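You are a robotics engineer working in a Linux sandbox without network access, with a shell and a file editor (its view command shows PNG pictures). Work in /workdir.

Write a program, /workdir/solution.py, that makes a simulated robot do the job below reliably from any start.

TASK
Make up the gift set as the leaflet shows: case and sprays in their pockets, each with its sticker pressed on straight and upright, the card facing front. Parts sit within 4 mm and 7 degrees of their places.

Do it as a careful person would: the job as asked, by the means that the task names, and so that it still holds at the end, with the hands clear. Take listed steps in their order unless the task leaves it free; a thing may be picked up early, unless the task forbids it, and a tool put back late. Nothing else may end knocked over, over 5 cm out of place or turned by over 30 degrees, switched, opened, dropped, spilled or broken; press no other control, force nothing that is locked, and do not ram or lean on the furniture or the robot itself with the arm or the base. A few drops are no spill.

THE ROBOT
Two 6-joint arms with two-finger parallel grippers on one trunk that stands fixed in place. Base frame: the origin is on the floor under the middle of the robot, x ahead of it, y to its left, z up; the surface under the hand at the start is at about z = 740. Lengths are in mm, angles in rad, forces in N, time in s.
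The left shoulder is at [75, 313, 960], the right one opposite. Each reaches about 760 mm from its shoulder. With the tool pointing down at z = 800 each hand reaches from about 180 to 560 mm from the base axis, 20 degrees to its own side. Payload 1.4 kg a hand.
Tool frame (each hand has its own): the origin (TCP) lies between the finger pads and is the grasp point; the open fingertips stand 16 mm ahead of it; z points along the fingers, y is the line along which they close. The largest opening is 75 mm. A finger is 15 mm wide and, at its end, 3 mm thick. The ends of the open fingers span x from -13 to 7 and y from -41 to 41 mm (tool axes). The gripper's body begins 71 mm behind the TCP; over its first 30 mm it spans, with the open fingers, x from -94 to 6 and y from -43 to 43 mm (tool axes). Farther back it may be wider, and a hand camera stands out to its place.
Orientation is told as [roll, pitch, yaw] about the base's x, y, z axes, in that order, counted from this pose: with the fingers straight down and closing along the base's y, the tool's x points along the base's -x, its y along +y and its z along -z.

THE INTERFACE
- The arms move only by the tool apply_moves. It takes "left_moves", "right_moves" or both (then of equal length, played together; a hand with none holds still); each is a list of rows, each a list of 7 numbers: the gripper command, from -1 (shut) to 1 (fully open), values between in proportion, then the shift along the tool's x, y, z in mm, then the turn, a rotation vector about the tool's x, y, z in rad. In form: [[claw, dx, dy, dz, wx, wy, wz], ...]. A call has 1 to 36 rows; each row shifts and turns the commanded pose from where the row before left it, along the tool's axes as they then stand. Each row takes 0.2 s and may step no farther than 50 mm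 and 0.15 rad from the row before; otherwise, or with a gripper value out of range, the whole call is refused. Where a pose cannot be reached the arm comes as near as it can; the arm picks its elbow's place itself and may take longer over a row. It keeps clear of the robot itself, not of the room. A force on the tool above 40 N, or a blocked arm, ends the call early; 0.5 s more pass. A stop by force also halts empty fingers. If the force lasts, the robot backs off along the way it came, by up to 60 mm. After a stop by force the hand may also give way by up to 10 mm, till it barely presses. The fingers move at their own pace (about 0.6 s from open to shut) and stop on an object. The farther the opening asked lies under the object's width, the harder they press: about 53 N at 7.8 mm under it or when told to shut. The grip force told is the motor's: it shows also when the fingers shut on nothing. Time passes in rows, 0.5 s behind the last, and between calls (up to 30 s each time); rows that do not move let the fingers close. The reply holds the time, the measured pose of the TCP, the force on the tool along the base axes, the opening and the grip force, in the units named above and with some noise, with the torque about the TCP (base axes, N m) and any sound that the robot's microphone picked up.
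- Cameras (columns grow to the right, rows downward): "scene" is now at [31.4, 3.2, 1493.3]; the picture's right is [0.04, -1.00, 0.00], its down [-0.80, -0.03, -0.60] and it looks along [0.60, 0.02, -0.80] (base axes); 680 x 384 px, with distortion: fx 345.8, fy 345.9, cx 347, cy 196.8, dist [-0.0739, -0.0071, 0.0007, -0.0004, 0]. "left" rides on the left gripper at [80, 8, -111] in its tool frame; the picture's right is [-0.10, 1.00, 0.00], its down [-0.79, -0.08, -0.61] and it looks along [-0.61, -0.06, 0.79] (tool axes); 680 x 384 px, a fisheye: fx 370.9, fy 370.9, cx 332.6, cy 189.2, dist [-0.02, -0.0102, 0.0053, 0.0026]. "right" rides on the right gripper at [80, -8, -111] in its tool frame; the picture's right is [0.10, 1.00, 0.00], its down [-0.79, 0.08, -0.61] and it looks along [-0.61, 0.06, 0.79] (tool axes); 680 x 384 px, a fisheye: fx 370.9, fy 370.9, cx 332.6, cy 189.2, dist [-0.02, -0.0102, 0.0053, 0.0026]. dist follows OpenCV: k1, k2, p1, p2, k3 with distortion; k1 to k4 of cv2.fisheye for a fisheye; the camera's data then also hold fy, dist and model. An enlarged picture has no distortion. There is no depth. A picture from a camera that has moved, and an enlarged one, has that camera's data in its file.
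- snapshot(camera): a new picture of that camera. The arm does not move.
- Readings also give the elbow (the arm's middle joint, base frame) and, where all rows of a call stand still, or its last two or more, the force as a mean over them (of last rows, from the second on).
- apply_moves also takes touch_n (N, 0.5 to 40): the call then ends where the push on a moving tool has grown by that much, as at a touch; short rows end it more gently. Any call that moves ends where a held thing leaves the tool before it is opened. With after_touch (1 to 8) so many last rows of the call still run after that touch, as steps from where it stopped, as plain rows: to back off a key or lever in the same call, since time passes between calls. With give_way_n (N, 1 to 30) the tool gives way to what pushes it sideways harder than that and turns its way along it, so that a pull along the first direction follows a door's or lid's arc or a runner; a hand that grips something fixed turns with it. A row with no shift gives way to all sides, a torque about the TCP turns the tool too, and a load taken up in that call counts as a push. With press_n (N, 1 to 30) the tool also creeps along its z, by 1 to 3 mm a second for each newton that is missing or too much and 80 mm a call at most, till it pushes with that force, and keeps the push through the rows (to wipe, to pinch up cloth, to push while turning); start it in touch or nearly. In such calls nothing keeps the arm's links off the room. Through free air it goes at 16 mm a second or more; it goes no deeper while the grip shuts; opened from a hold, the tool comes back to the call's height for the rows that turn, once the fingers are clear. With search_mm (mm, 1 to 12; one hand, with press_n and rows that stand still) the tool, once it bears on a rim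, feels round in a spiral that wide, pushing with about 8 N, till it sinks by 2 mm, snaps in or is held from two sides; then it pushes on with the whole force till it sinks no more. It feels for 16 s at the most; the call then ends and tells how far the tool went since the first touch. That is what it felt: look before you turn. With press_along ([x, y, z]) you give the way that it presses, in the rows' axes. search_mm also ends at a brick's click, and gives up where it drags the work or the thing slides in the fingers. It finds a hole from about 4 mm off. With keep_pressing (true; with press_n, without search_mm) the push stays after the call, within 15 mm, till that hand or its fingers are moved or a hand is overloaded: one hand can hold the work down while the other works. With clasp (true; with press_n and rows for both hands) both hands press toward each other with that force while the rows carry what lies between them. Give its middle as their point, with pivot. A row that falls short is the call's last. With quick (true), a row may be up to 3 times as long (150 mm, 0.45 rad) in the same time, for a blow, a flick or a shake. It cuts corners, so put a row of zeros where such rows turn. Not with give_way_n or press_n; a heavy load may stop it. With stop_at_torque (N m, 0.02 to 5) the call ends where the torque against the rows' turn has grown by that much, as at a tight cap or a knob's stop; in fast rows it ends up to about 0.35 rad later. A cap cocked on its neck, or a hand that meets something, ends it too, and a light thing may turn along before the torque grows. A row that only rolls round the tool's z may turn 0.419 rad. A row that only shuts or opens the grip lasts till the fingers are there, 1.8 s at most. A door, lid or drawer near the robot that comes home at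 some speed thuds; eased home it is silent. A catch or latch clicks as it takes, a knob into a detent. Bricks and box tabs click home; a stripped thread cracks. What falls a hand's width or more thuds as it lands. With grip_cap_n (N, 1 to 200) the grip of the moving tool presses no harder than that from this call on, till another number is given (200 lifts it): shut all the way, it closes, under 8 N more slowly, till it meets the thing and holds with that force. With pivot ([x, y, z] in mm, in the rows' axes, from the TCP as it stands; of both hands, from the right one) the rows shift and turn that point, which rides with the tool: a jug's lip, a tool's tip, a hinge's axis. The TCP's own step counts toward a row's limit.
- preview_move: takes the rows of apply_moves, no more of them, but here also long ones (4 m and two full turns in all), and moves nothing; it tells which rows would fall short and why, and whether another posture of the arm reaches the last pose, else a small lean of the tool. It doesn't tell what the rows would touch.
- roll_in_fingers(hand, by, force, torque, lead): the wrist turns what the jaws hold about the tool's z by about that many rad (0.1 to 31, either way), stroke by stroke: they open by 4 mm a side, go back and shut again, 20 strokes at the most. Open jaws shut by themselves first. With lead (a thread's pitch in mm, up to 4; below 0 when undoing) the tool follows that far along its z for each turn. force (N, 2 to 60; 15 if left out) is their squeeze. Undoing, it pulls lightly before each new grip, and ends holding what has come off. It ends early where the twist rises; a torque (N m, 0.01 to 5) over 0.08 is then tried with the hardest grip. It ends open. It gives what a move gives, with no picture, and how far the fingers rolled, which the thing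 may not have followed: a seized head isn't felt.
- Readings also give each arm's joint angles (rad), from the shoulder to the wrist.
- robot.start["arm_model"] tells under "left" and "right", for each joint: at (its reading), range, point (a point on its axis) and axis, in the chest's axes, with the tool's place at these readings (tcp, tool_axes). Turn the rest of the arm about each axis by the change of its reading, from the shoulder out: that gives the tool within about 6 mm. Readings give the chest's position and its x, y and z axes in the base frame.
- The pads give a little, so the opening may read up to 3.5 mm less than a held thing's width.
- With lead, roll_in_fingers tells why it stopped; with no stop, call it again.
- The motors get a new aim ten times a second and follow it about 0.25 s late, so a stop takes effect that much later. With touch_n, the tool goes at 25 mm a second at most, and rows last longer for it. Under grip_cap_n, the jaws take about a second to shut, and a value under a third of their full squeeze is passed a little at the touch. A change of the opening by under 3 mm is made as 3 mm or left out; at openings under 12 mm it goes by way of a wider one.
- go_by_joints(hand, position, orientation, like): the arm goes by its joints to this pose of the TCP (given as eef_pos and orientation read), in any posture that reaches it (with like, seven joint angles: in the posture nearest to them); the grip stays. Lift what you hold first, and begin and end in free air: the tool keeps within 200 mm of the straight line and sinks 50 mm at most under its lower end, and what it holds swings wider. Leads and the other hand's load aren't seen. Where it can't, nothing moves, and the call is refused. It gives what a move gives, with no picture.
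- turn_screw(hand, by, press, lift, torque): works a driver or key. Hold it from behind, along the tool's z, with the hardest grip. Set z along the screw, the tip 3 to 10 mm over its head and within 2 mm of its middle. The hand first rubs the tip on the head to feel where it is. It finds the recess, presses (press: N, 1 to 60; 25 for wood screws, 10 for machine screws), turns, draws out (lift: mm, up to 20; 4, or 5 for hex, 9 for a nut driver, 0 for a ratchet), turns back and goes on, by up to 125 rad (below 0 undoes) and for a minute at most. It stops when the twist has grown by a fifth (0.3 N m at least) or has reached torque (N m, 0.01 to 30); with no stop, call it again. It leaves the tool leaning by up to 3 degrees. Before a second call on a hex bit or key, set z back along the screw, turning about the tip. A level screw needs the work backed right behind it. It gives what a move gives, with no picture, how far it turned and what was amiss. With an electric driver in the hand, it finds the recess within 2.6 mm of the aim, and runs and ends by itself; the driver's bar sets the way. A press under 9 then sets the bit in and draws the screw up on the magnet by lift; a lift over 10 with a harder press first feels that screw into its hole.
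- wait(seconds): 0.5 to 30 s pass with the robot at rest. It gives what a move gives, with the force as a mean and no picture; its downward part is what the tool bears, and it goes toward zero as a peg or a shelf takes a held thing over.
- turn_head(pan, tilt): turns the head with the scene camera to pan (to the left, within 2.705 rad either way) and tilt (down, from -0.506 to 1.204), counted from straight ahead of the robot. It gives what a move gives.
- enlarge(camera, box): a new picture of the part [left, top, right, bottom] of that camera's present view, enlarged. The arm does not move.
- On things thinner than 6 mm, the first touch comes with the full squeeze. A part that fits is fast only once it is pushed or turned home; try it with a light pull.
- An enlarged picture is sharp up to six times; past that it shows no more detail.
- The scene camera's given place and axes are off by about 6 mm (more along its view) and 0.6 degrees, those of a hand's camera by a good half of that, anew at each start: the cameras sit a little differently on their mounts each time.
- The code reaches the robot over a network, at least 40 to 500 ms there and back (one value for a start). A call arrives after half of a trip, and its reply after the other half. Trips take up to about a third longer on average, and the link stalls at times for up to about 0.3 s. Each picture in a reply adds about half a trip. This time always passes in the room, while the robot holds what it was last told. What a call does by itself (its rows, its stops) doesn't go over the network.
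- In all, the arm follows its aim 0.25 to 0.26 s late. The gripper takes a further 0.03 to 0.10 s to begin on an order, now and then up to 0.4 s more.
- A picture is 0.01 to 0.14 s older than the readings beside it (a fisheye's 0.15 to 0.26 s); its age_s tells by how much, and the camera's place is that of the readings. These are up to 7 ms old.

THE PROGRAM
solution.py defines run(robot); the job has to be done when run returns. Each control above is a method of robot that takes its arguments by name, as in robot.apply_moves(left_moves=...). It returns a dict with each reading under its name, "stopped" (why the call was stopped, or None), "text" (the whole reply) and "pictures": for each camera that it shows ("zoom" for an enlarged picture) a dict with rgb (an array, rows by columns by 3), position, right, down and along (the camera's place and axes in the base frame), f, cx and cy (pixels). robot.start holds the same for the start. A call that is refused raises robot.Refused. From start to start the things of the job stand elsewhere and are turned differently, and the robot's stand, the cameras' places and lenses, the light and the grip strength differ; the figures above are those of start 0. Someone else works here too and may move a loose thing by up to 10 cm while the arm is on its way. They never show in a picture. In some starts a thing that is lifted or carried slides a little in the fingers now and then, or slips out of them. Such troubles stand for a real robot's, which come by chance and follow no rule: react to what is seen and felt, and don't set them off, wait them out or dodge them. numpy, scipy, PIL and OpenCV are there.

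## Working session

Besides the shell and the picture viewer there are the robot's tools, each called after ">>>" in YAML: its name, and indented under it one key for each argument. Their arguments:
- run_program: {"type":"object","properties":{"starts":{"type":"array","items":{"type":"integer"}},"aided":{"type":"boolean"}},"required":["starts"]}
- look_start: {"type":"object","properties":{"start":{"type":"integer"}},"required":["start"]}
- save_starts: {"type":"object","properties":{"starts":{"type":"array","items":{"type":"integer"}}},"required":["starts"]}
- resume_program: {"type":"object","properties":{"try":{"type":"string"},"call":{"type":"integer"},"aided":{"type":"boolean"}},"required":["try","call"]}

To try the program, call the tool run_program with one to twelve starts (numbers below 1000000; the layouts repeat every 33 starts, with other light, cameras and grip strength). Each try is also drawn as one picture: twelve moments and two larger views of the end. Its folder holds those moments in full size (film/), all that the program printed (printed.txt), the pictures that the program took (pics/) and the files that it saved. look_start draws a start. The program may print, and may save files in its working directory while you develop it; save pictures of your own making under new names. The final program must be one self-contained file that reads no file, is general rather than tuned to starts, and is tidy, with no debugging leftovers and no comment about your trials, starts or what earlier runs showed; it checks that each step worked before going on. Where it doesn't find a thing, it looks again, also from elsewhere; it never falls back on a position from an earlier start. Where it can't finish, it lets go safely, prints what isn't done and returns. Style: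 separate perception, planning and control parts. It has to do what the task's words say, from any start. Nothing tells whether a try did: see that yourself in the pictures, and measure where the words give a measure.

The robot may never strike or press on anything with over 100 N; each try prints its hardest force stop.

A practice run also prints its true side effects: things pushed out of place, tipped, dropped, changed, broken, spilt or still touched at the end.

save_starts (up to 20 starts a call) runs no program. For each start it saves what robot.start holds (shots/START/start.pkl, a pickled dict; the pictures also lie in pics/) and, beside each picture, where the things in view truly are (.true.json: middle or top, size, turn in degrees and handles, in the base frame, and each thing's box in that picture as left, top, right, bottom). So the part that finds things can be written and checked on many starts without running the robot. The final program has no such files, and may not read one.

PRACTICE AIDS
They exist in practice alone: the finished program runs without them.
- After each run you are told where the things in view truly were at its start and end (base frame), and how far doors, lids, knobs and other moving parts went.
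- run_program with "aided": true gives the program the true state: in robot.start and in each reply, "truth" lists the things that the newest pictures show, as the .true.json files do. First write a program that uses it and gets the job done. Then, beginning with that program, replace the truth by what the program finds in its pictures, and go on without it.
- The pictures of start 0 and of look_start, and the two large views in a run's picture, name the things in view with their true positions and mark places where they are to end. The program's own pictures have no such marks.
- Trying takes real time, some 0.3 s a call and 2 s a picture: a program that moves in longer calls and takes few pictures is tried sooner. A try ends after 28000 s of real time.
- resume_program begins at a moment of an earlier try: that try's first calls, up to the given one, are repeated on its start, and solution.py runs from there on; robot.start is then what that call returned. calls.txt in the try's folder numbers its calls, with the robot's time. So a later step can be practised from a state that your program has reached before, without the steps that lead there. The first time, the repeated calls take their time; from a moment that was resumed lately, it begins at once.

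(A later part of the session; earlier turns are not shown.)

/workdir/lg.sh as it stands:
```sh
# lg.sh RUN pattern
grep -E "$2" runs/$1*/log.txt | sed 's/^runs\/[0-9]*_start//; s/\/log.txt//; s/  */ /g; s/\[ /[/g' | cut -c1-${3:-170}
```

```bash
cd /workdir && cp -r src src_106 && ls && wc -l src/*.py && sh lg.sh 106 'TROUBLE|RESYNC|FINAL' 230 | head -60
```

```text
__pycache__
box_of.py
build.sh
cal.pkl
calposes.py
cardsum.sh
clog.sh
data.py
dev.py
devlib.py
e1.py
e2.py
e3.py
e4.py
e5.py
ed.py
exp.py
exp_card.py
exp_cardonly.py
exp_full.py
exp_resume.py
exp_roll.py
exp_shift.py
exp_slip.py
exp_tour.py
explib.py
final_092.py
final_096.py
fit0.py
fr.py
gen_cal.py
home0.py
kin.py
leans.sh
lg.sh
lint.py
lu.py
m.png
mk.py
mont.py
off.py
oldA_64.py
oldA_78.py
old_64_plan_card.py
old_78_card.py
pics
plot.py
reach.py
reach2.py
refit.py
runs
sends.py
shots
showf.py
showz.py
slog.sh
solution.py
src
src_069
src_076
src_079
src_082
src_084
src_091
src_095
src_096
src_106
start0
t0.png
t1.png
t1.py
t10.py
t11.png
t11.py
t12.py
t13.py
t14.png
t14.py
t15.png
t15.py
t16.png
t16.py
t17.png
t17.py
t2.png
t2.py
t20.py
t21.py
t22.py
t23.py
t24.py
t25.py
t26.py
t27.py
t28.py
t29.py
t3.png
t3.py
t30.py
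t31.py
t32.py
t33.py
t34.py
t35.py
t36.py
t37.py
t38.py
t39.py
t4.py
t40.py
t41.pkl
t41.py
t42.py
t43.py
t44.py
t5.pkl
t5.py
t6.py
t7.py
t8.py
t9.py
tidy1.py
tw1.py
tw2.py
tw3.py
viz.py
    20 src/00_head.py
   108 src/10_geometry.py
    51 src/20_models.py
   149 src/25_kinematics.py
   194 src/30_fit.py
   137 src/35_things.py
   126 src/40_cameras.py
   281 src/45_scene.py
   235 src/60_plan.py
    83 src/62_plan_sticker.py
    89 src/64_plan_card.py
   150 src/68_arm.py
   320 src/70_job.py
   191 src/75_sticker.py
   223 src/78_card.py
    33 src/90_run.py
  2390 total
20485:[456 914s] FINAL mask [0 0 0] y0 t0 | nav [0 1 0] y0 t0 | blue [-1 -0 0] y0 t0 | ora [-1 -2 0] y-1 t0 | pink [-1 0 0] y0 t0 | gre [-1 0 0] y0 t0 | card [-1 0 0] y0 t0
20793:[128 167s] TROUBLE the left arm was stopped: stopped in row 11 (left hand): the held thing left the tool; the commanded pose is now the measured one
20793:[480 790s] FINAL mask [0 1 0] y0 t0 | nav [0 0 0] y0 t0 | blue [-1 -0 0] y0 t0 | ora [-1 -1 0] y0 t0 | pink [0 0 0] y0 t0 | gre [1 -1 0] y1 t0 | card [0 1 0] y0 t0
20794:[453 872s] FINAL mask [0 0 0] y0 t0 | nav [0 1 0] y0 t0 | blue [1 -0 0] y0 t0 | ora [1 0 0] y0 t0 | pink [1 0 0] y0 t0 | gre [0 2 0] y1 t0 | card [1 0 0] y0 t0
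20797:[119 150s] TROUBLE the fingers missed the pink spray
20797:[436 702s] TROUBLE the left arm was stopped: stopped in row 3 (left hand): the held thing left the tool; the commanded pose is now the measured one
20797:[490 768s] FINAL mask [0 0 0] y0 t0 | nav [-1 2 0] y0 t0 | blue [1 -0 0] y0 t0 | ora [0 0 0] y0 t0 | pink [0 0 0] y0 t0 | gre [-1 -1 0] y0 t0 | card [1 0 0] y0 t0
20798:[487 916s] FINAL mask [1 1 0] y0 t0 | nav [2 2 0] y0 t0 | blue [0 -0 0] y0 t0 | ora [-1 0 0] y0 t0 | pink [-1 2 0] y0 t0 | gre [-2 1 0] y1 t0 | card [1 1 0] y0 t0
20801:[479 744s] FINAL mask [0 0 0] y0 t0 | nav [0 1 0] y0 t0 | blue [-1 -0 0] y0 t0 | ora [-1 0 0] y1 t0 | pink [0 2 0] y0 t0 | gre [0 0 0] y0 t0 | card [-3 1 0] y0 t3
20802:[424 738s] FINAL mask [1 0 0] y0 t0 | nav [1 -1 0] y0 t0 | blue [1 -2 0] y0 t0 | ora [1 -2 0] y0 t0 | pink [-1 0 0] y0 t0 | gre [-1 0 0] y0 t0 | card [-2 0 0] y0 t2
20803:[469 736s] FINAL mask [0 1 0] y0 t0 | nav [-1 2 0] y1 t0 | blue [0 -0 0] y0 t0 | ora [0 -2 0] y0 t0 | pink [-0 0 0] y1 t0 | gre [0 0 0] y2 t0 | card [0 0 0] y0 t0
20805:[495 869s] FINAL mask [-1 0 0] y0 t0 | nav [-1 -2 0] y-1 t0 | blue [1 -0 0] y0 t0 | ora [1 -1 0] y0 t0 | pink [1 -0 0] y0 t0 | gre [0 1 0] y0 t0 | card [0 0 0] y0 t0
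20807:[449 782s] FINAL mask [0 0 0] y0 t0 | nav [0 0 0] y0 t0 | blue [-1 -2 0] y0 t0 | ora [0 -1 0] y0 t0 | pink [1 0 0] y0 t0 | gre [0 0 0] y0 t0 | card [0 0 0] y0 t0
20808:[458 748s] FINAL mask [1 0 0] y0 t0 | nav [-1 0 0] y0 t0 | blue [1 0 0] y0 t0 | ora [1 1 0] y0 t0 | pink [1 0 0] y-1 t0 | gre [0 0 0] y0 t0 | card [-1 0 0] y0 t1
20809:[445 703s] TROUBLE the card does not go into its slot
20809:[482 737s] FINAL mask [-1 1 0] y0 t0 | nav [-2 0 0] y0 t0 | blue [-1 -0 0] y0 t0 | ora [0 0 0] y0 t0 | pink [0 0 0] y0 t0 | gre [1 -1 0] y0 t0 | card [0 0 0] y0 t0
```

```bash
cd /workdir && cat exp_roll.py; echo ------; cat exp.py; echo -----; cat build.sh; echo ----; cat mk.py
```

```text
exec(open('/workdir/exp_full.py').read().split('_co=carry_out')[0])
def spoil(W,part):
    global rolled,ON_EDGE
    r0,e0=rolled,ON_EDGE
    rolled=lambda d:r0(-d);ON_EDGE=shifted(r0(30),Z*7)
    S=PartStep(W,part);W.scene.places[part.name]=W.scene.places[part.name]@r0(90)
    try:
        t=S.approach();S.pick(t);S.put(t.goal);S.check(t)
    except Trouble: S.recover()
    rolled,ON_EDGE=r0,e0
    log('SPOILED',part.name,vs(S,_key(S),W.scene.places.get(part.name,np.eye(4))))
def run(robot):
    robot=Spy(robot);W=Workplace(robot);W.prepare()
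    carry_out(PartStep(W,CASE))
    n=int(abs(robot.start['left_eef_pos'][0])*10)%2
    for i,p in enumerate(PARTS[1:]):
        for k in range(1+(i==n)):
            if p.name not in W.scene.places: W.search(partial(W.scene.search_part,p),'x',[])
            spoil(W,p)
        checkpoint(p.name.split()[0],W)
        log('DONE',p.name,carry_out(PartStep(W,p)))
    W.survey();W.head.look(WORK_AREA,0);final_truth()
trace(PartStep,'is_right_way_round',lambda s,r:r)
------
def final_truth():
    T=Dev.robot.truth
    if not T: return
    B=shifted(tpose('gift box')[0],[0,0,12]);out=[]
    for p,k in zip(PARTS,('mask case','blue pocket','pink pocket')):
        P,tilt=tpose(k);P=inverse(B)@P;out.append('%s %s y%.0f t%s'%(k[:4],(P[:3,3]-[POCKET_X,p.pocket,p.size[2]/2-p.depth]).round(0),np.degrees(yaw_of(P)),tilt))
        s=[s for s in STICKERS if s.part is p][0];S,tilt=tpose(s.name);S=inverse(B)@S
        out.append('%s %s y%.0f t%s'%(s.name[:3],(S[:3,3]-[POCKET_X+s.middle,p.pocket,p.size[2]-p.depth]).round(0),np.degrees(yaw_of(S)),tilt))
    C,tilt=tpose('card');C=inverse(B)@C;out.append('card %s y%.0f t%s'%((C[:3,3]-[SLOT_X,0,42]).round(0),np.degrees(yaw_of(C)),tilt))
    log('FINAL',' | '.join(out).replace('.',''))
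_co=carry_out
def carry_out(step):
    checkpoint(step.aim.split()[1]+('_st' if 'sticker' in step.aim else ''),step.workplace);return _co(step)
_run=run
def run(robot):
    _run(Spy(robot));final_truth()
-----
cd /workdir; python3 mk.py dev
----
import glob,sys
s='\n\n'.join(open(f).read() for f in sorted(glob.glob('/workdir/src/*.py')))
if len(sys.argv)>1 and sys.argv[1]=='dev': s+=open('/workdir/dev.py').read()+open('/workdir/exp.py').read()
open('/workdir/solution.py','w').write(s);compile(s,'solution.py','exec')
```

```bash
cd /workdir && cp exp_roll.py exp.py && sh build.sh && tail -3 solution.py
```

```text
        log('DONE',p.name,carry_out(PartStep(W,p)))
    W.survey();W.head.look(WORK_AREA,0);final_truth()
trace(PartStep,'is_right_way_round',lambda s,r:r)
```

>>> run_program:
  starts: [20823,20824,20825,20851]
  aided: true

```text
start 20823: the program ran to its end; ended at 1069 s after 597 calls; force stops 0; side effects: none; picture: runs/107_start20823/film.png
truly, at the start (base frame, mm): yellow mask case middle [494.0, 172.0, 759.0], turned 89.0 degrees; pink pocket spray middle [499.0, 347.0, 765.0], turned -95.0 degrees; blue pocket spray middle [476.0, 260.0, 765.0], turned 73.0 degrees; navy sticker middle [556.0, -260.0, 814.0], turned -90.0 degrees; green sticker middle [543.0, -320.0, 814.0], turned -90.0 degrees; orange sticker middle [543.0, -200.0, 814.0], turned -90.0 degrees; yellow greeting card middle [628.0, 290.0, 811.0], turned -90.0 degrees; pen pot middle [-15.0, 630.0, 799.0], turned 180.0 degrees; sticker peel block middle [572.0, -260.0, 781.0], turned -90.0 degrees
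truly, at the end (base frame, mm): yellow mask case middle [488.0, 6.0, 774.0], turned -89.0 degrees; pink pocket spray middle [487.0, 80.0, 777.0], turned -90.0 degrees; blue pocket spray middle [324.0, 134.0, 757.0], turned -60.0 degrees; navy sticker middle [556.0, -260.0, 814.0], turned -90.0 degrees; green sticker middle [543.0, -320.0, 814.0], turned -90.0 degrees; orange sticker middle [543.0, -200.0, 814.0], turned -90.0 degrees; yellow greeting card middle [626.0, 290.0, 811.0], turned -90.0 degrees; pen pot middle [-15.0, 630.0, 799.0], turned 180.0 degrees; sticker peel block middle [572.0, -260.0, 781.0], turned -90.0 degrees
Gave up on 'the blue spray in its pocket': the blue spray is no longer where it was.

start 20824: the program ran to its end; ended at 573 s after 436 calls; force stops 0; side effects: none; picture: runs/107_start20824/film.png
truly, at the start (base frame, mm): yellow mask case middle [490.0, 142.0, 759.0], turned -88.0 degrees; pink pocket spray middle [480.0, 334.0, 765.0], turned 9.0 degrees; blue pocket spray middle [496.0, 219.0, 765.0], turned -86.0 degrees; navy sticker middle [556.0, -310.0, 814.0], turned -90.0 degrees; green sticker middle [543.0, -370.0, 814.0], turned -90.0 degrees; orange sticker middle [543.0, -250.0, 814.0], turned -90.0 degrees; yellow greeting card middle [628.0, 240.0, 811.0], turned -90.0 degrees; gift box middle [500.0, -45.0, 760.0], turned -90.0 degrees; sticker peel block middle [572.0, -310.0, 781.0], turned -90.0 degrees; gift set board middle [545.0, -45.0, 753.0], turned -90.0 degrees
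truly, at the end (base frame, mm): yellow mask case middle [488.0, -45.0, 774.0], turned -90.0 degrees; pink pocket spray middle [488.0, 31.0, 777.0], turned -90.0 degrees; blue pocket spray middle [489.0, -133.0, 777.0], turned -90.0 degrees; navy sticker middle [556.0, -310.0, 814.0], turned -90.0 degrees; green sticker middle [543.0, -370.0, 814.0], turned -90.0 degrees; orange sticker middle [543.0, -250.0, 814.0], turned -90.0 degrees; yellow greeting card middle [626.0, 240.0, 811.0], turned -90.0 degrees; pen pot middle [-15.0, 580.0, 799.0], turned 180.0 degrees; sticker peel block middle [572.0, -310.0, 781.0], turned -90.0 degrees

start 20825: the program ran to its end; ended at 524 s after 356 calls; force stops 0; side effects: none; picture: runs/107_start20825/film.png
truly, at the start (base frame, mm): yellow mask case middle [490.0, 242.0, 759.0], turned -88.0 degrees; pink pocket spray middle [517.0, 426.0, 765.0], turned -17.0 degrees; blue pocket spray middle [496.0, 319.0, 765.0], turned -86.0 degrees; navy sticker middle [556.0, -210.0, 814.0], turned -90.0 degrees; green sticker middle [543.0, -270.0, 814.0], turned -90.0 degrees; orange sticker middle [543.0, -150.0, 814.0], turned -90.0 degrees; yellow greeting card middle [628.0, 340.0, 811.0], turned -90.0 degrees; gift box middle [500.0, 55.0, 760.0], turned -90.0 degrees; sticker peel block middle [572.0, -210.0, 781.0], turned -90.0 degrees; gift set board middle [545.0, 55.0, 753.0], turned -90.0 degrees
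truly, at the end (base frame, mm): yellow mask case middle [487.0, 55.0, 774.0], turned -90.0 degrees; pink pocket spray middle [487.0, 130.0, 777.0], turned -90.0 degrees; blue pocket spray middle [487.0, -34.0, 777.0], turned -90.0 degrees; navy sticker middle [556.0, -210.0, 814.0], turned -90.0 degrees; green sticker middle [543.0, -270.0, 814.0], turned -90.0 degrees; orange sticker middle [543.0, -150.0, 814.0], turned -90.0 degrees; yellow greeting card middle [626.0, 340.0, 811.0], turned -90.0 degrees; sticker peel block middle [572.0, -210.0, 781.0], turned -90.0 degrees

start 20851: the program ran to its end; ended at 528 s after 405 calls; force stops 0; side effects: none; picture: runs/107_start20851/film.png
truly, at the start (base frame, mm): yellow mask case middle [507.0, 286.0, 759.0], turned 95.0 degrees; pink pocket spray middle [493.0, 476.0, 765.0], turned 52.0 degrees; blue pocket spray middle [496.0, 369.0, 765.0], turned -86.0 degrees; navy sticker middle [556.0, -160.0, 814.0], turned -90.0 degrees; green sticker middle [543.0, -220.0, 814.0], turned -90.0 degrees; orange sticker middle [543.0, -100.0, 814.0], turned -90.0 degrees; yellow greeting card middle [628.0, 390.0, 811.0], turned -90.0 degrees; pen pot middle [-15.0, 730.0, 799.0], turned 180.0 degrees; sticker peel block middle [572.0, -160.0, 781.0], turned -90.0 degrees
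truly, at the end (base frame, mm): yellow mask case middle [487.0, 106.0, 774.0], turned -90.0 degrees; pink pocket spray middle [486.0, 180.0, 777.0], turned -90.0 degrees; blue pocket spray middle [487.0, 16.0, 777.0], turned -90.0 degrees; navy sticker middle [556.0, -160.0, 814.0], turned -90.0 degrees; green sticker middle [543.0, -220.0, 814.0], turned -90.0 degrees; orange sticker middle [543.0, -100.0, 814.0], turned -90.0 degrees; yellow greeting card middle [626.0, 390.0, 811.0], turned -90.0 degrees; pen pot middle [-15.0, 730.0, 799.0], turned 180.0 degrees; sticker peel block middle [572.0, -160.0, 781.0], turned -90.0 degrees; gift box middle [499.0, 105.0, 760.0], turned -90.0 degrees
```

```bash
cd /workdir && grep -nE 'TROUBLE|SPOILED|DONE|RESYNC|right_way' runs/107_start20823/log.txt | cut -c1-220; cat src/70_job.py
```

```text
44:[72 106s] > PartStep is_right_way_round
45:[73 106s]    is_right_way_round False
93:[123 191s] > PartStep is_right_way_round
94:[124 191s]    is_right_way_round True
114:[144 236s] TROUBLE the left arm was stopped: it cannot go there
118:[157 269s] SPOILED blue spray TRUE [-26.3 248.9  -7. ] yaw 162 tilt 0 | believed [-500.6   -8.8 -772. ] rpy[ 0.   0.  -0.3]
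152:[195 344s] TROUBLE the left arm was stopped: it cannot go there
162:[213 380s] TROUBLE the blue spray is no longer where it was
173:[232 416s] TROUBLE the blue spray is no longer where it was
183:[250 456s] TROUBLE the blue spray is no longer where it was
194:[269 493s] TROUBLE the blue spray is no longer where it was
205:[288 531s] TROUBLE the blue spray is no longer where it was
216:[307 570s] TROUBLE the blue spray is no longer where it was
227:[326 608s] TROUBLE the blue spray is no longer where it was
238:[345 647s] TROUBLE the blue spray is no longer where it was
242:[353 666s] DONE blue spray False
264:[379 712s] SPOILED pink spray TRUE [ -8.5 363.4   1. ] yaw 87 tilt 90 | believed [-500.6   -8.8 -772. ] rpy[ 0.   0.  -0.3]
287:[408 764s] SPOILED pink spray TRUE [ -5.3 376.5  -7. ] yaw -175 tilt 180 | believed [-500.6   -8.8 -772. ] rpy[ 0.   0.  -0.3]
302:[426 798s] TROUBLE the left arm was stopped: stopped in row 7 (left hand): the held thing left the tool; the commanded pose is now the measured one
334:[467 864s] > PartStep is_right_way_round
335:[468 864s]    is_right_way_round False
383:[530 961s] > PartStep is_right_way_round
384:[531 961s]    is_right_way_round False
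432:[590 1054s] > PartStep is_right_way_round
433:[591 1054s]    is_right_way_round True
434:[591 1054s] DONE pink spray True
# ---------------------------------------------------------------------------
# Control: the two hands at work
# ---------------------------------------------------------------------------

def attempt(action, recovery, tries):
    """Does something, and after a trouble recovers and does it again."""
    for left in reversed(range(tries)):
        try:
            return action()
        except Trouble:
            if not left:
                raise
            recovery()


class Workplace:
    """The arms, the cameras and the scene, with the moves that all steps use."""

    def __init__(self, robot):
        self.left, self.right = Arm(robot, "left"), Arm(robot, "right")
        self.left.partner, self.right.partner = self.right, self.left
        self.cameras = {arm: HandCamera(robot, arm) for arm in (self.left, self.right)}
        self.head = HeadCamera(robot)
        self.scene = Scene(self.head)

    def prepare(self):
        """Clears the view, finds the things and calibrates both hands on the box."""
        for arm, camera in self.cameras.items():
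            arm.go_by_joints(arm.chain.solve(rest_pose(arm)))
            arm.grip(FULL_OPENING)
            if not camera.find_mount():
                arm.swing(shifted(rest_pose(arm), [60, -60 * arm.sign, -30]))
                camera.find_mount()
        self.find_box()
        for part in PARTS:
            self.scene.search_part(part, self.head)
        for sticker in STICKERS:
            self.scene.search_sticker(sticker, self.head)
        self.scene.search_card(self.head)
        for arm in self.cameras:
            self.calibrate(arm)
            self.rest(arm)

    def find_box(self):
        """Looks for the box, with the head turned another way each time it is not seen."""
        for pan, tilt in [(0.0, 0.95), (0.3, 0.85), (-0.3, 0.85), (0.0, 1.1)]:
            self.head.turn(pan, tilt)
            if self.scene.find_box():
                return
        raise Trouble("the gift box was not found")

    def calibrate(self, arm):
        """Lets a hand's camera see the box from several sides."""
        sightings = 0
        for pose in sighting_poses(self.scene, arm):
            with suppress(Trouble):
                self.travel(arm, pose)
                sightings += self.sight_box(arm)
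            if sightings == 3:
                break
        if not sightings:
            raise Trouble(f"the {arm.side} hand's camera does not see the gift box")

    def sight_box(self, arm, *in_the_way):
        """Sets a hand's calibration right by a picture of the box. Returns whether it could."""
        view = self.look(self.cameras[arm], self.scene.box_outline(), 10)
        return self.scene.sight_box(self.cameras[arm], view, *in_the_way)

    def watch_from_side(self, arm, aside=0.0):
        """Places a hand so that its camera sees what the other one does over the box."""
        pose = watching_pose(self.scene, arm, aside)
        if arm.miss(pose, (5, 5, 5)) > 5:
            self.travel(arm, pose)
            arm.grip(FULL_OPENING)
            self.sight_box(arm)
            self.sight_box(arm)

    def look(self, camera, points, margin=15.0):
        """A picture in which the hands and the parts that are in the way are marked."""
        view = camera.look(points, margin)
        self.scene.hide_nearer(view, np.mean(points, 0))
        for arm in self.cameras:
            if self.cameras[arm] is not camera:
                for body in hand_bodies(arm.gap):
                    view.hide(transform(arm.pose, body))
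        return view

    def survey(self):
        """Clears the head's view and sets its camera right by the box."""
        for arm in self.cameras:
            self.rest(arm)
        if not self.scene.align_head():
            self.find_box()

    def travel(self, arm, goal, but=None, load=np.empty((0, 3)), speed=25.0):
        """Swings an arm to a pose on a clear way."""
        obstacles = Obstacles(self.scene, but).with_hand(arm.partner.pose, arm.partner.gap)
        for pose in plan_route(arm, goal, obstacles, load):
            arm.swing(pose, speed)

    def rest(self, arm):
        if norm(arm.pose[:3, 3] - rest_pose(arm)[:3, 3]) > 30:
            self.travel(arm, rest_pose(arm))
            arm.take_hold()

    def back_off(self, arm, distance=45.0, speed=12.0):
        """Draws a hand back along its fingers."""
        arm.move(arm.pose @ make_pose([0, 0, -distance]), speed)

    def draw_back(self):
        """Draws both hands away from the work."""
        for arm in (self.right, self.left):
            if norm(arm.pose[:3, 3] - rest_pose(arm)[:3, 3]) > 30:
                self.back_off(arm, 30)

    def search(self, search, what, viewpoints):
        """Runs a search with the head's camera, and then with a hand's from several places."""
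        for arm in self.cameras:
            self.rest(arm)
        if search(self.head):
            return
        for x, y in viewpoints:
            arm = self.left if y >= 0 else self.right
            middle = transform(self.scene.box, [x, y, 0])
            self.rest(arm.partner)
            self.travel(arm, within_reach(arm, hand_pose([min(middle[0] - 40, 450), middle[1], 930], 0, 15)))
            if search(self.cameras[arm], middle + cuboid((-130, -130, 0), (130, 130, 0))):
                return
        raise Trouble(f"the {what} was not found")


# ---------------------------------------------------------------------------
# Control: the steps of the leaflet
# ---------------------------------------------------------------------------

class PartStep:
    """Puts a part into its pocket: with the left hand, or with the right one where that does not reach."""

    def __init__(self, workplace, part):
        self.workplace, self.part = workplace, part
        self.scene, self.arm = workplace.scene, workplace.left
        self.aim = f"the {part.name} in its pocket"
        self.held = self.origin = None

    @property
    def camera(self):
        return self.workplace.cameras[self.arm]

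    @property
    def place(self):
        return self.scene.places[self.part.name]

    def do(self):
        trouble = Trouble(f"the {self.part.name} does not go into its pocket")
        for _ in range(10):
            if self.part.name not in self.scene.places:
                self.workplace.search(partial(self.scene.search_part, self.part), self.part.name,
                                      [(0, 280), (0, 0), (0, 420), (-150, 200)])
            try:
                if self.scene.is_seated(self.part) and self.is_right_way_round():
                    return
                transfer = self.approach()
                self.pick(transfer)
                self.put(transfer.goal)
                self.check(transfer)
            except Trouble as error:
                trouble = error
                self.recover()
        raise trouble

    def is_right_way_round(self):
        right = self.workplace.right
        self.workplace.watch_from_side(right, -self.part.pocket)
        view = self.workplace.look(self.workplace.cameras[right], self.scene.outline(self.part))
        if self.part is CASE:
            self.scene.orient_case(view)
        else:
            self.scene.orient_spray(self.part, view)
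        return self.scene.is_seated(self.part)

    def is_done(self):
        return self.scene.confirm_seated(self.part)

    def give_up(self):
        if self.held is not None:
            self.recover()

    def place_partner(self, *poses):
        """Has the other hand watch the work at some poses from its side, or rest if the work is over there."""
        partner = self.arm.partner
        aside = max(partner.sign * (inverse(self.scene.box) @ pose)[1, 3] for pose in poses)
        if aside > BOX_SIZE[1] / 2 + 25:
            self.workplace.rest(partner)
        else:
            self.workplace.watch_from_side(partner, aside)

    def side_view(self, points):
        return self.workplace.look(self.workplace.cameras[self.arm.partner], points)

    def refit(self):
        """Looks at the lying part again. Returns whether it is where it was thought to be."""
        before = self.place
        views = [self.camera.look(self.scene.outline(self.part), 12)]
        if self.scene.over_box(before):
            views.append(self.side_view(self.scene.outline(self.part)))
        if not self.scene.accept(self.part, self.scene.fit_part(self.part, views, before)):
            area = before[:3, 3] + cuboid((-150, -150, 0), (150, 150, 0))
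            if not self.scene.search_part(self.part, self.camera, area):
                raise Trouble(f"the {self.part.name} is no longer where it was")
        twist = difference(self.place, before)
        return norm(twist[:3]) < 12 and norm(twist[3:]) < rad(8)

    def approach(self):
        """Brings the open fingers around the part, following it if it is moved. Returns the plan."""
        for _ in range(4):
            transfer = TransferPlanner(self.scene, self.part).plan([self.workplace.left, self.workplace.right])
            self.arm = transfer.arm
            self.place_partner(self.place, transfer.goal)
            self.workplace.travel(self.arm, self.place @ transfer.grasp @ HOVER)
            self.arm.grip(transfer.opening)
            if not self.refit():
                continue
            self.arm.move(self.place @ transfer.grasp @ CLOSE_BY)
            if self.refit():
                self.arm.move(self.place @ transfer.grasp, 8.0)
                self.arm.settle(self.place @ transfer.grasp, (2.5, 2.0, 1.5), 4)
                if self.arm.miss(self.place @ transfer.grasp, (4.0, 3.0, 3.0)) < 1.5:
                    return transfer
            self.workplace.back_off(self.arm)
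        raise Trouble(f"the fingers do not get around the {self.part.name}")

    def is_gripped(self):
        return abs(self.arm.gap - self.part.size[1] + 1) < 4

    def pick(self, transfer):
        """Shuts the fingers on the part and lifts it."""
        self.arm.grip(0)
        if not self.is_gripped():
            raise Trouble(f"the fingers missed the {self.part.name}")
        self.origin = self.arm.pose
        self.held = inverse(transfer.grasp)
        self.held[[0, 2], 3] = (inverse(self.arm.pose) @ self.place)[[0, 2], 3]
        del self.scene.places[self.part.name]
        self.arm.move(shifted(self.arm.pose, [0, 0, 40]), 8.0)
        self.look_at_load()

    def look_at_load(self, with_box=False):
        """Finds how the part sits in the fingers now, and, over the box, how the hand stands."""
        outline = self.scene.outline(self.part, self.arm.pose @ self.held)
        views = [self.camera.look(outline, 45 if with_box else 15)]
        if with_box:
            sighted = self.scene.sight_box(self.camera, views[0], outline)
            if not (sighted or self.workplace.sight_box(self.arm.partner)):
                raise Trouble("the gift box is no longer where it was")
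            views.append(self.side_view(outline))
        for shift, turn in [(3.0, 4.0), (10.0, 15.0)]:
            freedom = freedom_of((shift, 0.5, shift), (0.3, turn, 0.3), self.arm.pose[:3, :3])
            fit = fit_outline(views, self.part.pieces, self.arm.pose @ squared(self.held), freedom)
            if trusted(fit, 0.5) and self.is_gripped():
                self.held = inverse(self.arm.pose) @ fit.pose
                return
        raise Trouble(f"the {self.part.name} is not seen in the fingers")

    def tool_for(self, goal, height):
        """The tool's pose with the part so high above a goal."""
        return shifted(goal, [0, 0, height]) @ inverse(self.held)

    def put(self, goal):
        """Sets the part down, and lets go once it is all the way down."""
        in_box = self.scene.ground(goal[:3, 3]) == BOX_Z
        rim = self.part.depth if in_box else 0.0
        load = transform(self.held, part_points(self.part))
        self.workplace.travel(self.arm, self.tool_for(goal, rim + 28), self.part, load, 18.0)
        self.place_partner(goal)
        for _ in range(4):
            self.look_at_load(in_box)
            self.arm.move(self.tool_for(goal, rim + 8), 8.0)
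            self.look_at_load(in_box)
            if in_box:
                self.arm.move(self.tool_for(goal, rim + 4), 5.0)
                self.arm.settle(self.tool_for(goal, rim + 4), (1.0, 1.0, 3.0))
            self.arm.move(self.tool_for(goal, -4), 4.0)
            if self.arm.pose[2, 3] - self.tool_for(goal, 0)[2, 3] < 3.5:
                self.scene.places[self.part.name] = self.scene.levelled(self.part, goal)
                self.let_go()
                return
            self.arm.move(self.tool_for(goal, rim + 20), 8.0)
        raise Trouble(f"the {self.part.name} does not go down")

    def let_go(self):
        self.arm.grip(self.part.size[1] + 12)
        self.held = None
        self.workplace.back_off(self.arm, 30)

    def check(self, transfer):
        """Looks at the part where it was put. One that was left to tip over has to be searched for."""
        if transfer.goal[2, 2] < 0.95:
            self.workplace.rest(self.arm)
            del self.scene.places[self.part.name]
            return
        self.arm.move(transfer.goal @ transfer.grasp @ HOVER)
        self.arm.grip(FULL_OPENING)
        if self.scene.is_seated(self.part):
            self.workplace.sight_box(self.arm)
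        self.refit()

    def recover(self):
        """Takes a part that is still held back to where it came from, frees the hand and looks around."""
        with suppress(Trouble):
            self.workplace.back_off(self.arm.partner, 50)
            self.workplace.rest(self.arm.partner)
        if self.held is not None and self.is_gripped():
            load = transform(self.held, part_points(self.part))
            self.arm.move(shifted(self.arm.pose, [0, 0, 20]))
            self.workplace.travel(self.arm, shifted(self.origin, [0, 0, 40]), self.part, load, 18.0)
            self.arm.move(self.origin, 5.0)
        with suppress(Trouble):
            self.let_go()
        self.scene.places.pop(self.part.name, None)
        self.workplace.survey()
```

View /workdir/runs/107_start20823/film.png

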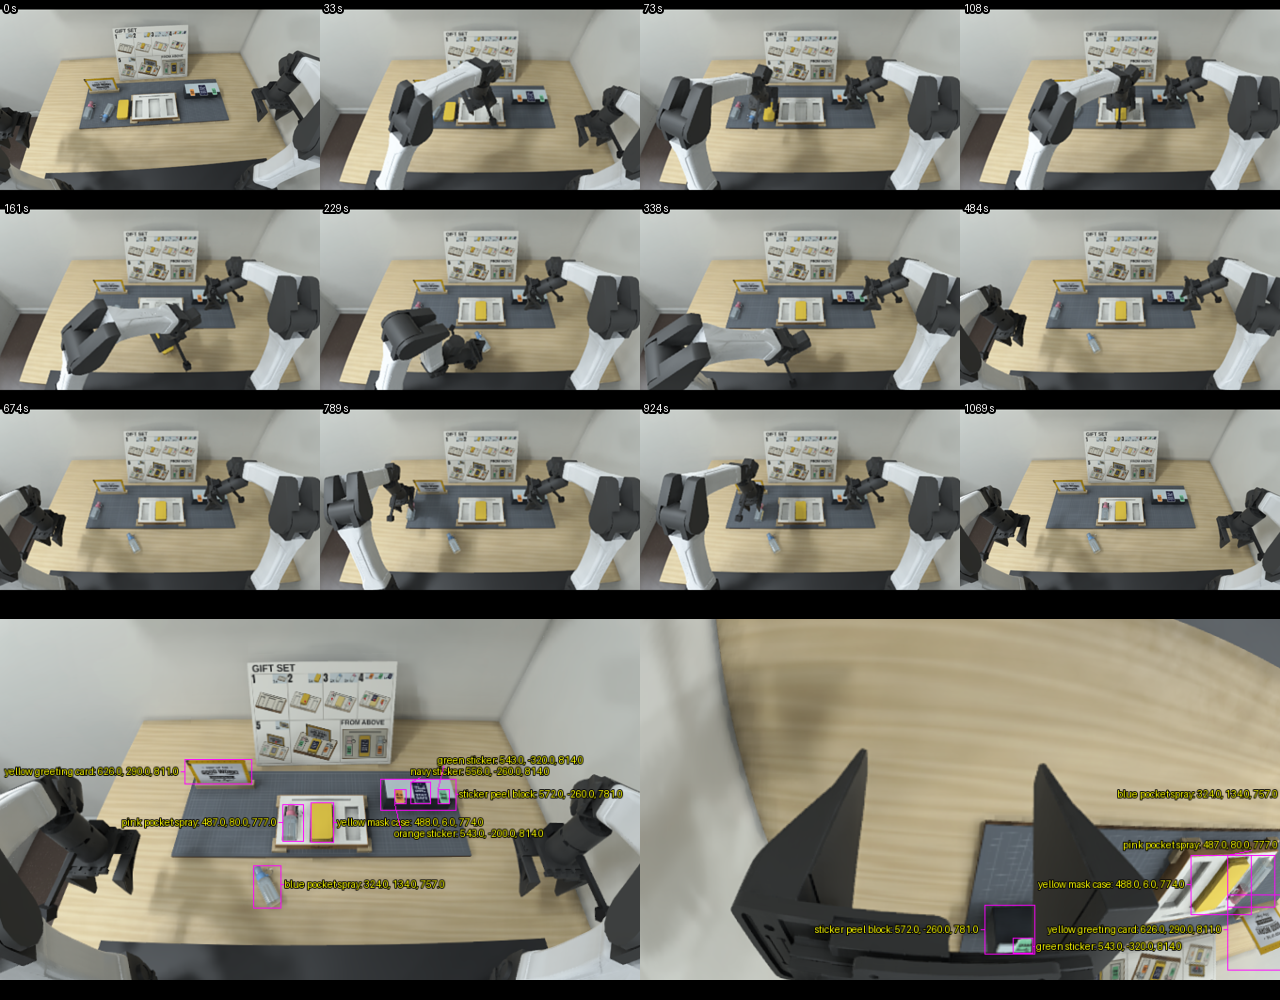

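```bash
cd /workdir && sed -n 95,185p runs/107_start20823/log.txt | cut -c1-250
```

```text
[124 191s] > PartStep approach
[126 207s] > PartStep refit
[127 207s]  fit 43 fit_part v [57] sup 0.95 seen 1.00 d [ 0.6  0.9 -0.8] [ 0.2  0.  -0.1]deg -> [473.4 260.5 764.3] rpy[ 89.9  -0.2 162.9]
[127 207s]    refit TRUE [-26.2 247.8  -7. ] yaw 163 tilt 0 | believed [-25.6 249.   -7.7] rpy[ 89.9  -0.2 162.6]
[128 209s] > PartStep refit
[129 209s]  fit 44 fit_part v [58] sup 0.94 seen 1.00 d [-0.7  0.4 -0.4] [ 0.1 -0.  -0.1]deg -> [472.7 260.9 763.9] rpy[ 89.7  -0.2 162.9]
[129 209s]    refit TRUE [-26.2 247.8  -7. ] yaw 163 tilt 0 | believed [-26.4 249.4  -8.1] rpy[ 89.7  -0.2 162.5]
[130 212s]    approach [-13.3  15.1   0. ] rpy[ 90.   0. -10.] goal [320.6   0.6 764. ] rpy[30.   0.  30.3]
[132 216s] > PartStep look_at_load
[133 216s]  fit 45 look_at_load v [59] sup 0.90 seen 0.78 d [-0.1 -0.2  0.2] [0.1 0.1 0.4]deg -> [472.2 261.7 801.4] rpy[ 89.7  -0.7 163.1]
[133 216s]    look_at_load TRUE [-26.2 248.8  30. ] yaw 163 tilt 1 | believed [-26.9 250.2  29.4] rpy[ 89.7  -0.7 162.8] held [15.9 -0.3 11.9] rpy[-90.1  10.1  -0.4]
[133 216s] > PartStep put
[136 229s] > PartStep look_at_load
[138 229s]  fit 46 look_at_load v [60] sup 0.88 seen 0.78 d [ 0.1 -1.1 -1.1] [-0.6  1.2 -1.1]deg -> [316.4   4.5 783.3] rpy[31.5  1.5 29.2]
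[138 229s]    look_at_load TRUE [-183.9    0.4   18. ] yaw 31 tilt 58 | believed [-184.1   -6.1   11.3] rpy[31.5  1.5 28.8] held [15.6 -0.4 13.4] rpy[-90.    8.5  -0.6]
[139 232s] > PartStep look_at_load
[141 232s]  fit 47 look_at_load v [61] sup 0.84 seen 0.78 d [-0.4  1.3  0.5] [ 0.4 -0.4  1.5]deg -> [317.6   4.1 768. ] rpy[31.3 -0.4 31.9]
[141 232s]    look_at_load TRUE [-182.9   -1.6    2. ] yaw 31 tilt 58 | believed [-183.    -6.5   -4. ] rpy[31.3 -0.4 31.6] held [15.8 -0.2 12. ] rpy[-89.9  10.1  -0.4]
[142 234s] TEXT ["left hand out of reach, approached as far as the arm can: row 1 (row 1: the arm would meet the robot's body; short by 6.0 mm and 0.017 rad)"]
[144 236s] TROUBLE the left arm was stopped: it cannot go there
[144 236s] > PartStep recover
[152 260s] > PartStep let_go
[157 269s]  fit 48 align_head v [62] sup 1.00 seen 1.00 d [-0.1  0.1 -0.1] [ 0.  0. -0.]deg -> [500.4  11.8 771.9] rpy[0.  0.  0.3]
[157 269s] SPOILED blue spray TRUE [-26.3 248.9  -7. ] yaw 162 tilt 0 | believed [-500.6   -8.8 -772. ] rpy[ 0.   0.  -0.3]
[157 269s] CHECKPOINT blue call 157
[159 269s]  fit 49 fit_part v [64] sup 0.95 seen 1.00 d [-0.2 -0.1  0.2] [0.1 0.3 0. ]deg -> [472.4 260.4 765.2] rpy[ -0.1  -0.3 163. ]
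[159 269s] > PartStep approach
[162 285s]  fit 50 fit_landmark v [65] sup 0.91 seen 1.00 d [0.5 0.3 0.6] [ 0.1 -0.  -0.1]deg -> [501.1  12.  772.6] rpy[ 0.1 -0.   0.2]
[163 285s]  fit 51 fit_landmark v [66] sup 0.91 seen 1.00 d [ 0.1  0.1 -0. ] [-0. -0. -0.]deg -> [500.7  11.8 772. ] rpy[-0.  -0.   0.3]
[165 292s] > PartStep refit
[166 292s]  fit 52 fit_part v [67] sup 0.96 seen 1.00 d [-0.3  2.  -1.7] [-0.3  0.  -0.3]deg -> [472.2 262.4 763.6] rpy[  0.3  -0.2 162.7]
[166 292s]    refit TRUE [-26.3 248.9  -7. ] yaw 162 tilt 0 | believed [-26.9 250.9  -8.4] rpy[  0.3  -0.2 162.3]
[167 294s] > PartStep refit
[168 294s]  fit 53 fit_part v [68] sup 0.95 seen 1.00 d [ 0.5 -0.2  0.3] [ 0.  -0.1  0.1]deg -> [472.7 262.1 763.8] rpy[  0.2  -0.1 162.8]
[168 294s]    refit TRUE [-26.3 248.9  -7. ] yaw 162 tilt 0 | believed [-26.4 250.6  -8.2] rpy[  0.2  -0.1 162.4]
[170 299s]    approach [-15.    0.   14.5] rpy[180.   0.  -0.] goal [319.8 140.6 757. ] rpy[ 0.   0.  30.3]
[172 303s] > PartStep look_at_load
[173 303s]  fit 54 look_at_load v [69] sup 0.91 seen 0.78 d [-1.2  0.  -0. ] [0.2 0.3 0.4]deg -> [470.7 262.9 803.2] rpy[ -0.1  -0.5 163.4]
[173 303s]    look_at_load TRUE [-27.2 249.8  31. ] yaw 163 tilt 0 | believed [-28.3 251.4  31.2] rpy[ -0.1  -0.5 163.1] held [15.7 -0.3 12.7] rpy[179.9   0.4  -0.4]
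[173 303s] > PartStep put
[174 310s] > PartStep look_at_load
[176 310s]  fit 55 look_at_load v [70] sup 0.85 seen 0.75 d [-0.5 -0.1 -0.8] [0.3 0.4 0.5]deg -> [317.5 138.3 784.3] rpy[ 0.1  0.8 29.9]
[176 310s]    look_at_load TRUE [-180.8  129.5   12. ] yaw 30 tilt 1 | believed [-182.3  127.7   12.3] rpy[ 0.1  0.8 29.5] held [15.2 -0.1 13.5] rpy[-179.6    0.1   -0.5]
[177 312s] > PartStep look_at_load
[178 312s]  fit 56 look_at_load v [71] sup 0.91 seen 0.76 d [0.  0.2 0.2] [0.2 0.  0.4]deg -> [317.9 144.6 762.5] rpy[ 0.4  0.4 30.8]
[178 312s]    look_at_load TRUE [-179.9  135.4   -9. ] yaw 31 tilt 1 | believed [-181.9  133.9   -9.5] rpy[ 0.4  0.4 30.5] held [15.3 -0.2 13.3] rpy[-179.9    0.2   -0.4]
[179 315s] > PartStep let_go
[183 322s] > PartStep refit
[185 322s]  fit 57 fit_part v [72] sup 0.91 seen 1.00 d [-1.2  3.1 -0.6] [0.2 0.6 0.1]deg -> [318.6 143.7 756.4] rpy[ 0.5  0.4 30.5]
[185 322s]    refit TRUE [-179.8  135.5  -15. ] yaw 30 tilt 0 | believed [-181.2  133.1  -15.6] rpy[ 0.5  0.4 30.1]
[185 322s] > PartStep approach
[188 329s]  fit 58 fit_landmark v [73] sup 0.82 seen 1.00 d [-1.   0.5 -0. ] [0.  0.2 0. ]deg -> [499.5  12.2 772. ] rpy[0.  0.2 0.4]
[189 329s]  fit 59 fit_landmark v [74] sup 0.82 seen 1.00 d [ 0.3  0.3 -0. ] [-0.  0. -0.]deg -> [500.8  12.  772. ] rpy[-0.   0.   0.3]
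[191 340s] > PartStep refit
[192 340s]  fit 60 fit_part v [75] sup 0.56 seen 1.00 d [ 8.2  4.  -2.9] [ 0.6 -0.5  0.4]deg -> [326.8 147.6 753.5] rpy[ 0.8 -0.4 30.8]
[192 340s]    refit TRUE [-179.8  135.5  -15. ] yaw 30 tilt 0 | believed [-172.9  137.   -18.5] rpy[ 0.8 -0.4 30.5]
[193 342s] TEXT ["left hand out of reach, approached as far as the arm can: row 2 (row 2: the arm would meet the robot's body; short by 7.0 mm and 0.0 rad)"]
[195 344s] TROUBLE the left arm was stopped: it cannot go there
[195 344s] > PartStep recover
[198 352s] > PartStep let_go
[203 361s]  fit 61 align_head v [76] sup 0.99 seen 1.00 d [ 0.  -0.  -0.1] [0. 0. 0.]deg -> [500.6  11.6 771.9] rpy[0.  0.  0.3]
[205 361s]  fit 62 fit_part v [78] sup 0.94 seen 1.00 d [-0.1 -0.   1.2] [-0.4  0.3 -0. ]deg -> [319.7 145.6 758.2] rpy[-0.2  0.5 30.5]
[205 361s] > PartStep approach
[208 372s]  fit 63 fit_landmark v [79] sup 0.80 seen 1.00 d [ 0.4 -0.6  0.1] [-0.   0.1 -0.1]deg -> [500.9  11.1 772.1] rpy[-0.   0.1  0.3]
[209 372s]  fit 64 fit_landmark v [80] sup 0.81 seen 1.00 d [-0.  -0.1 -0. ] [-0.  0.  0.]deg -> [500.5  11.6 772. ] rpy[-0.   0.   0.3]
[211 380s] > PartStep refit
[212 380s]  fit 65 fit_part v [81] sup 0.25 seen 1.00 d [ 1.4 -1.8 -1.2] [-0.6 -0.9  0.5]deg -> [321.1 143.8 757. ] rpy[-1.1  0.  31. ]
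[213 380s] TROUBLE the blue spray is no longer where it was
[213 380s] > PartStep recover
[216 389s] > PartStep let_go
[221 398s]  fit 66 align_head v [83] sup 0.99 seen 1.00 d [ 0.  0. -0.] [ 0. -0.  0.]deg -> [500.5  11.7 772. ] rpy[ 0.  -0.   0.3]
[223 398s]  fit 67 fit_part v [85] sup 0.94 seen 1.00 d [-0.1 -0.   1.2] [-0.4  0.3 -0. ]deg -> [319.7 145.6 758.2] rpy[-0.2  0.5 30.5]
[223 398s] > PartStep approach
[226 409s]  fit 68 fit_landmark v [86] sup 0.80 seen 1.00 d [ 0.1  0.1 -0.3] [-0.  0.  0.]deg -> [500.6  11.8 771.7] rpy[-0.   0.   0.4]
[227 409s]  fit 69 fit_landmark v [87] sup 0.81 seen 1.00 d [ 0.1  0.1 -0.1] [-0.  0. -0.]deg -> [500.6  11.8 771.9] rpy[-0.   0.   0.3]
[229 416s] > PartStep refit
[230 416s]  fit 70 fit_part v [88] sup 0.33 seen 1.00 d [ 2.  -1.3 -1.2] [-0.6 -0.6  0.3]deg -> [321.6 144.3 757. ] rpy[-1.   0.3 30.8]
[232 416s]  fit 71 fit_part v [90] sup 0.23 seen 1.00 d [ 0.7  1.6 -4. ] [-1.3  0.7  7.2]deg -> [339.8 156.4 753. ] rpy[-0.7  1.3 34.7]
[232 416s] TROUBLE the blue spray is no longer where it was
[232 416s] > PartStep recover
[235 427s] > PartStep let_go
[240 436s]  fit 72 align_head v [91] sup 0.99 seen 1.00 d [ 0. -0. -0.] [ 0. -0.  0.]deg -> [500.5  11.6 772. ] rpy[ 0.  -0.   0.3]
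[242 436s]  fit 73 fit_part v [93] sup 0.94 seen 1.00 d [-0.1 -0.1  1.2] [-0.5  0.2 -0. ]deg -> [319.7 145.6 758.2] rpy[-0.3  0.5 30.5]
[242 436s] > PartStep approach
[245 448s]  fit 74 fit_landmark v [94] sup 0.80 seen 1.00 d [ 0.2 -0.5  0.3] [ 0.   0.1 -0.1]deg -> [500.7  11.2 772.3] rpy[0.  0.1 0.3]
[246 448s]  fit 75 fit_landmark v [95] sup 0.79 seen 1.00 d [ 0.  -0.1 -0. ] [-0.  0.  0.]deg -> [500.5  11.6 772. ] rpy[-0.   0.   0.3]
[248 456s] > PartStep refit
[249 456s]  fit 76 fit_part v [96] sup 0.19 seen 1.00 d [-6.1 -9.7  3.6] [0.1 0.1 5.1]deg -> [313.6 135.9 761.8] rpy[-0.2  0.5 35.6]
[250 456s] TROUBLE the blue spray is no longer where it was
[250 456s] > PartStep recover
[253 465s] > PartStep let_go
```

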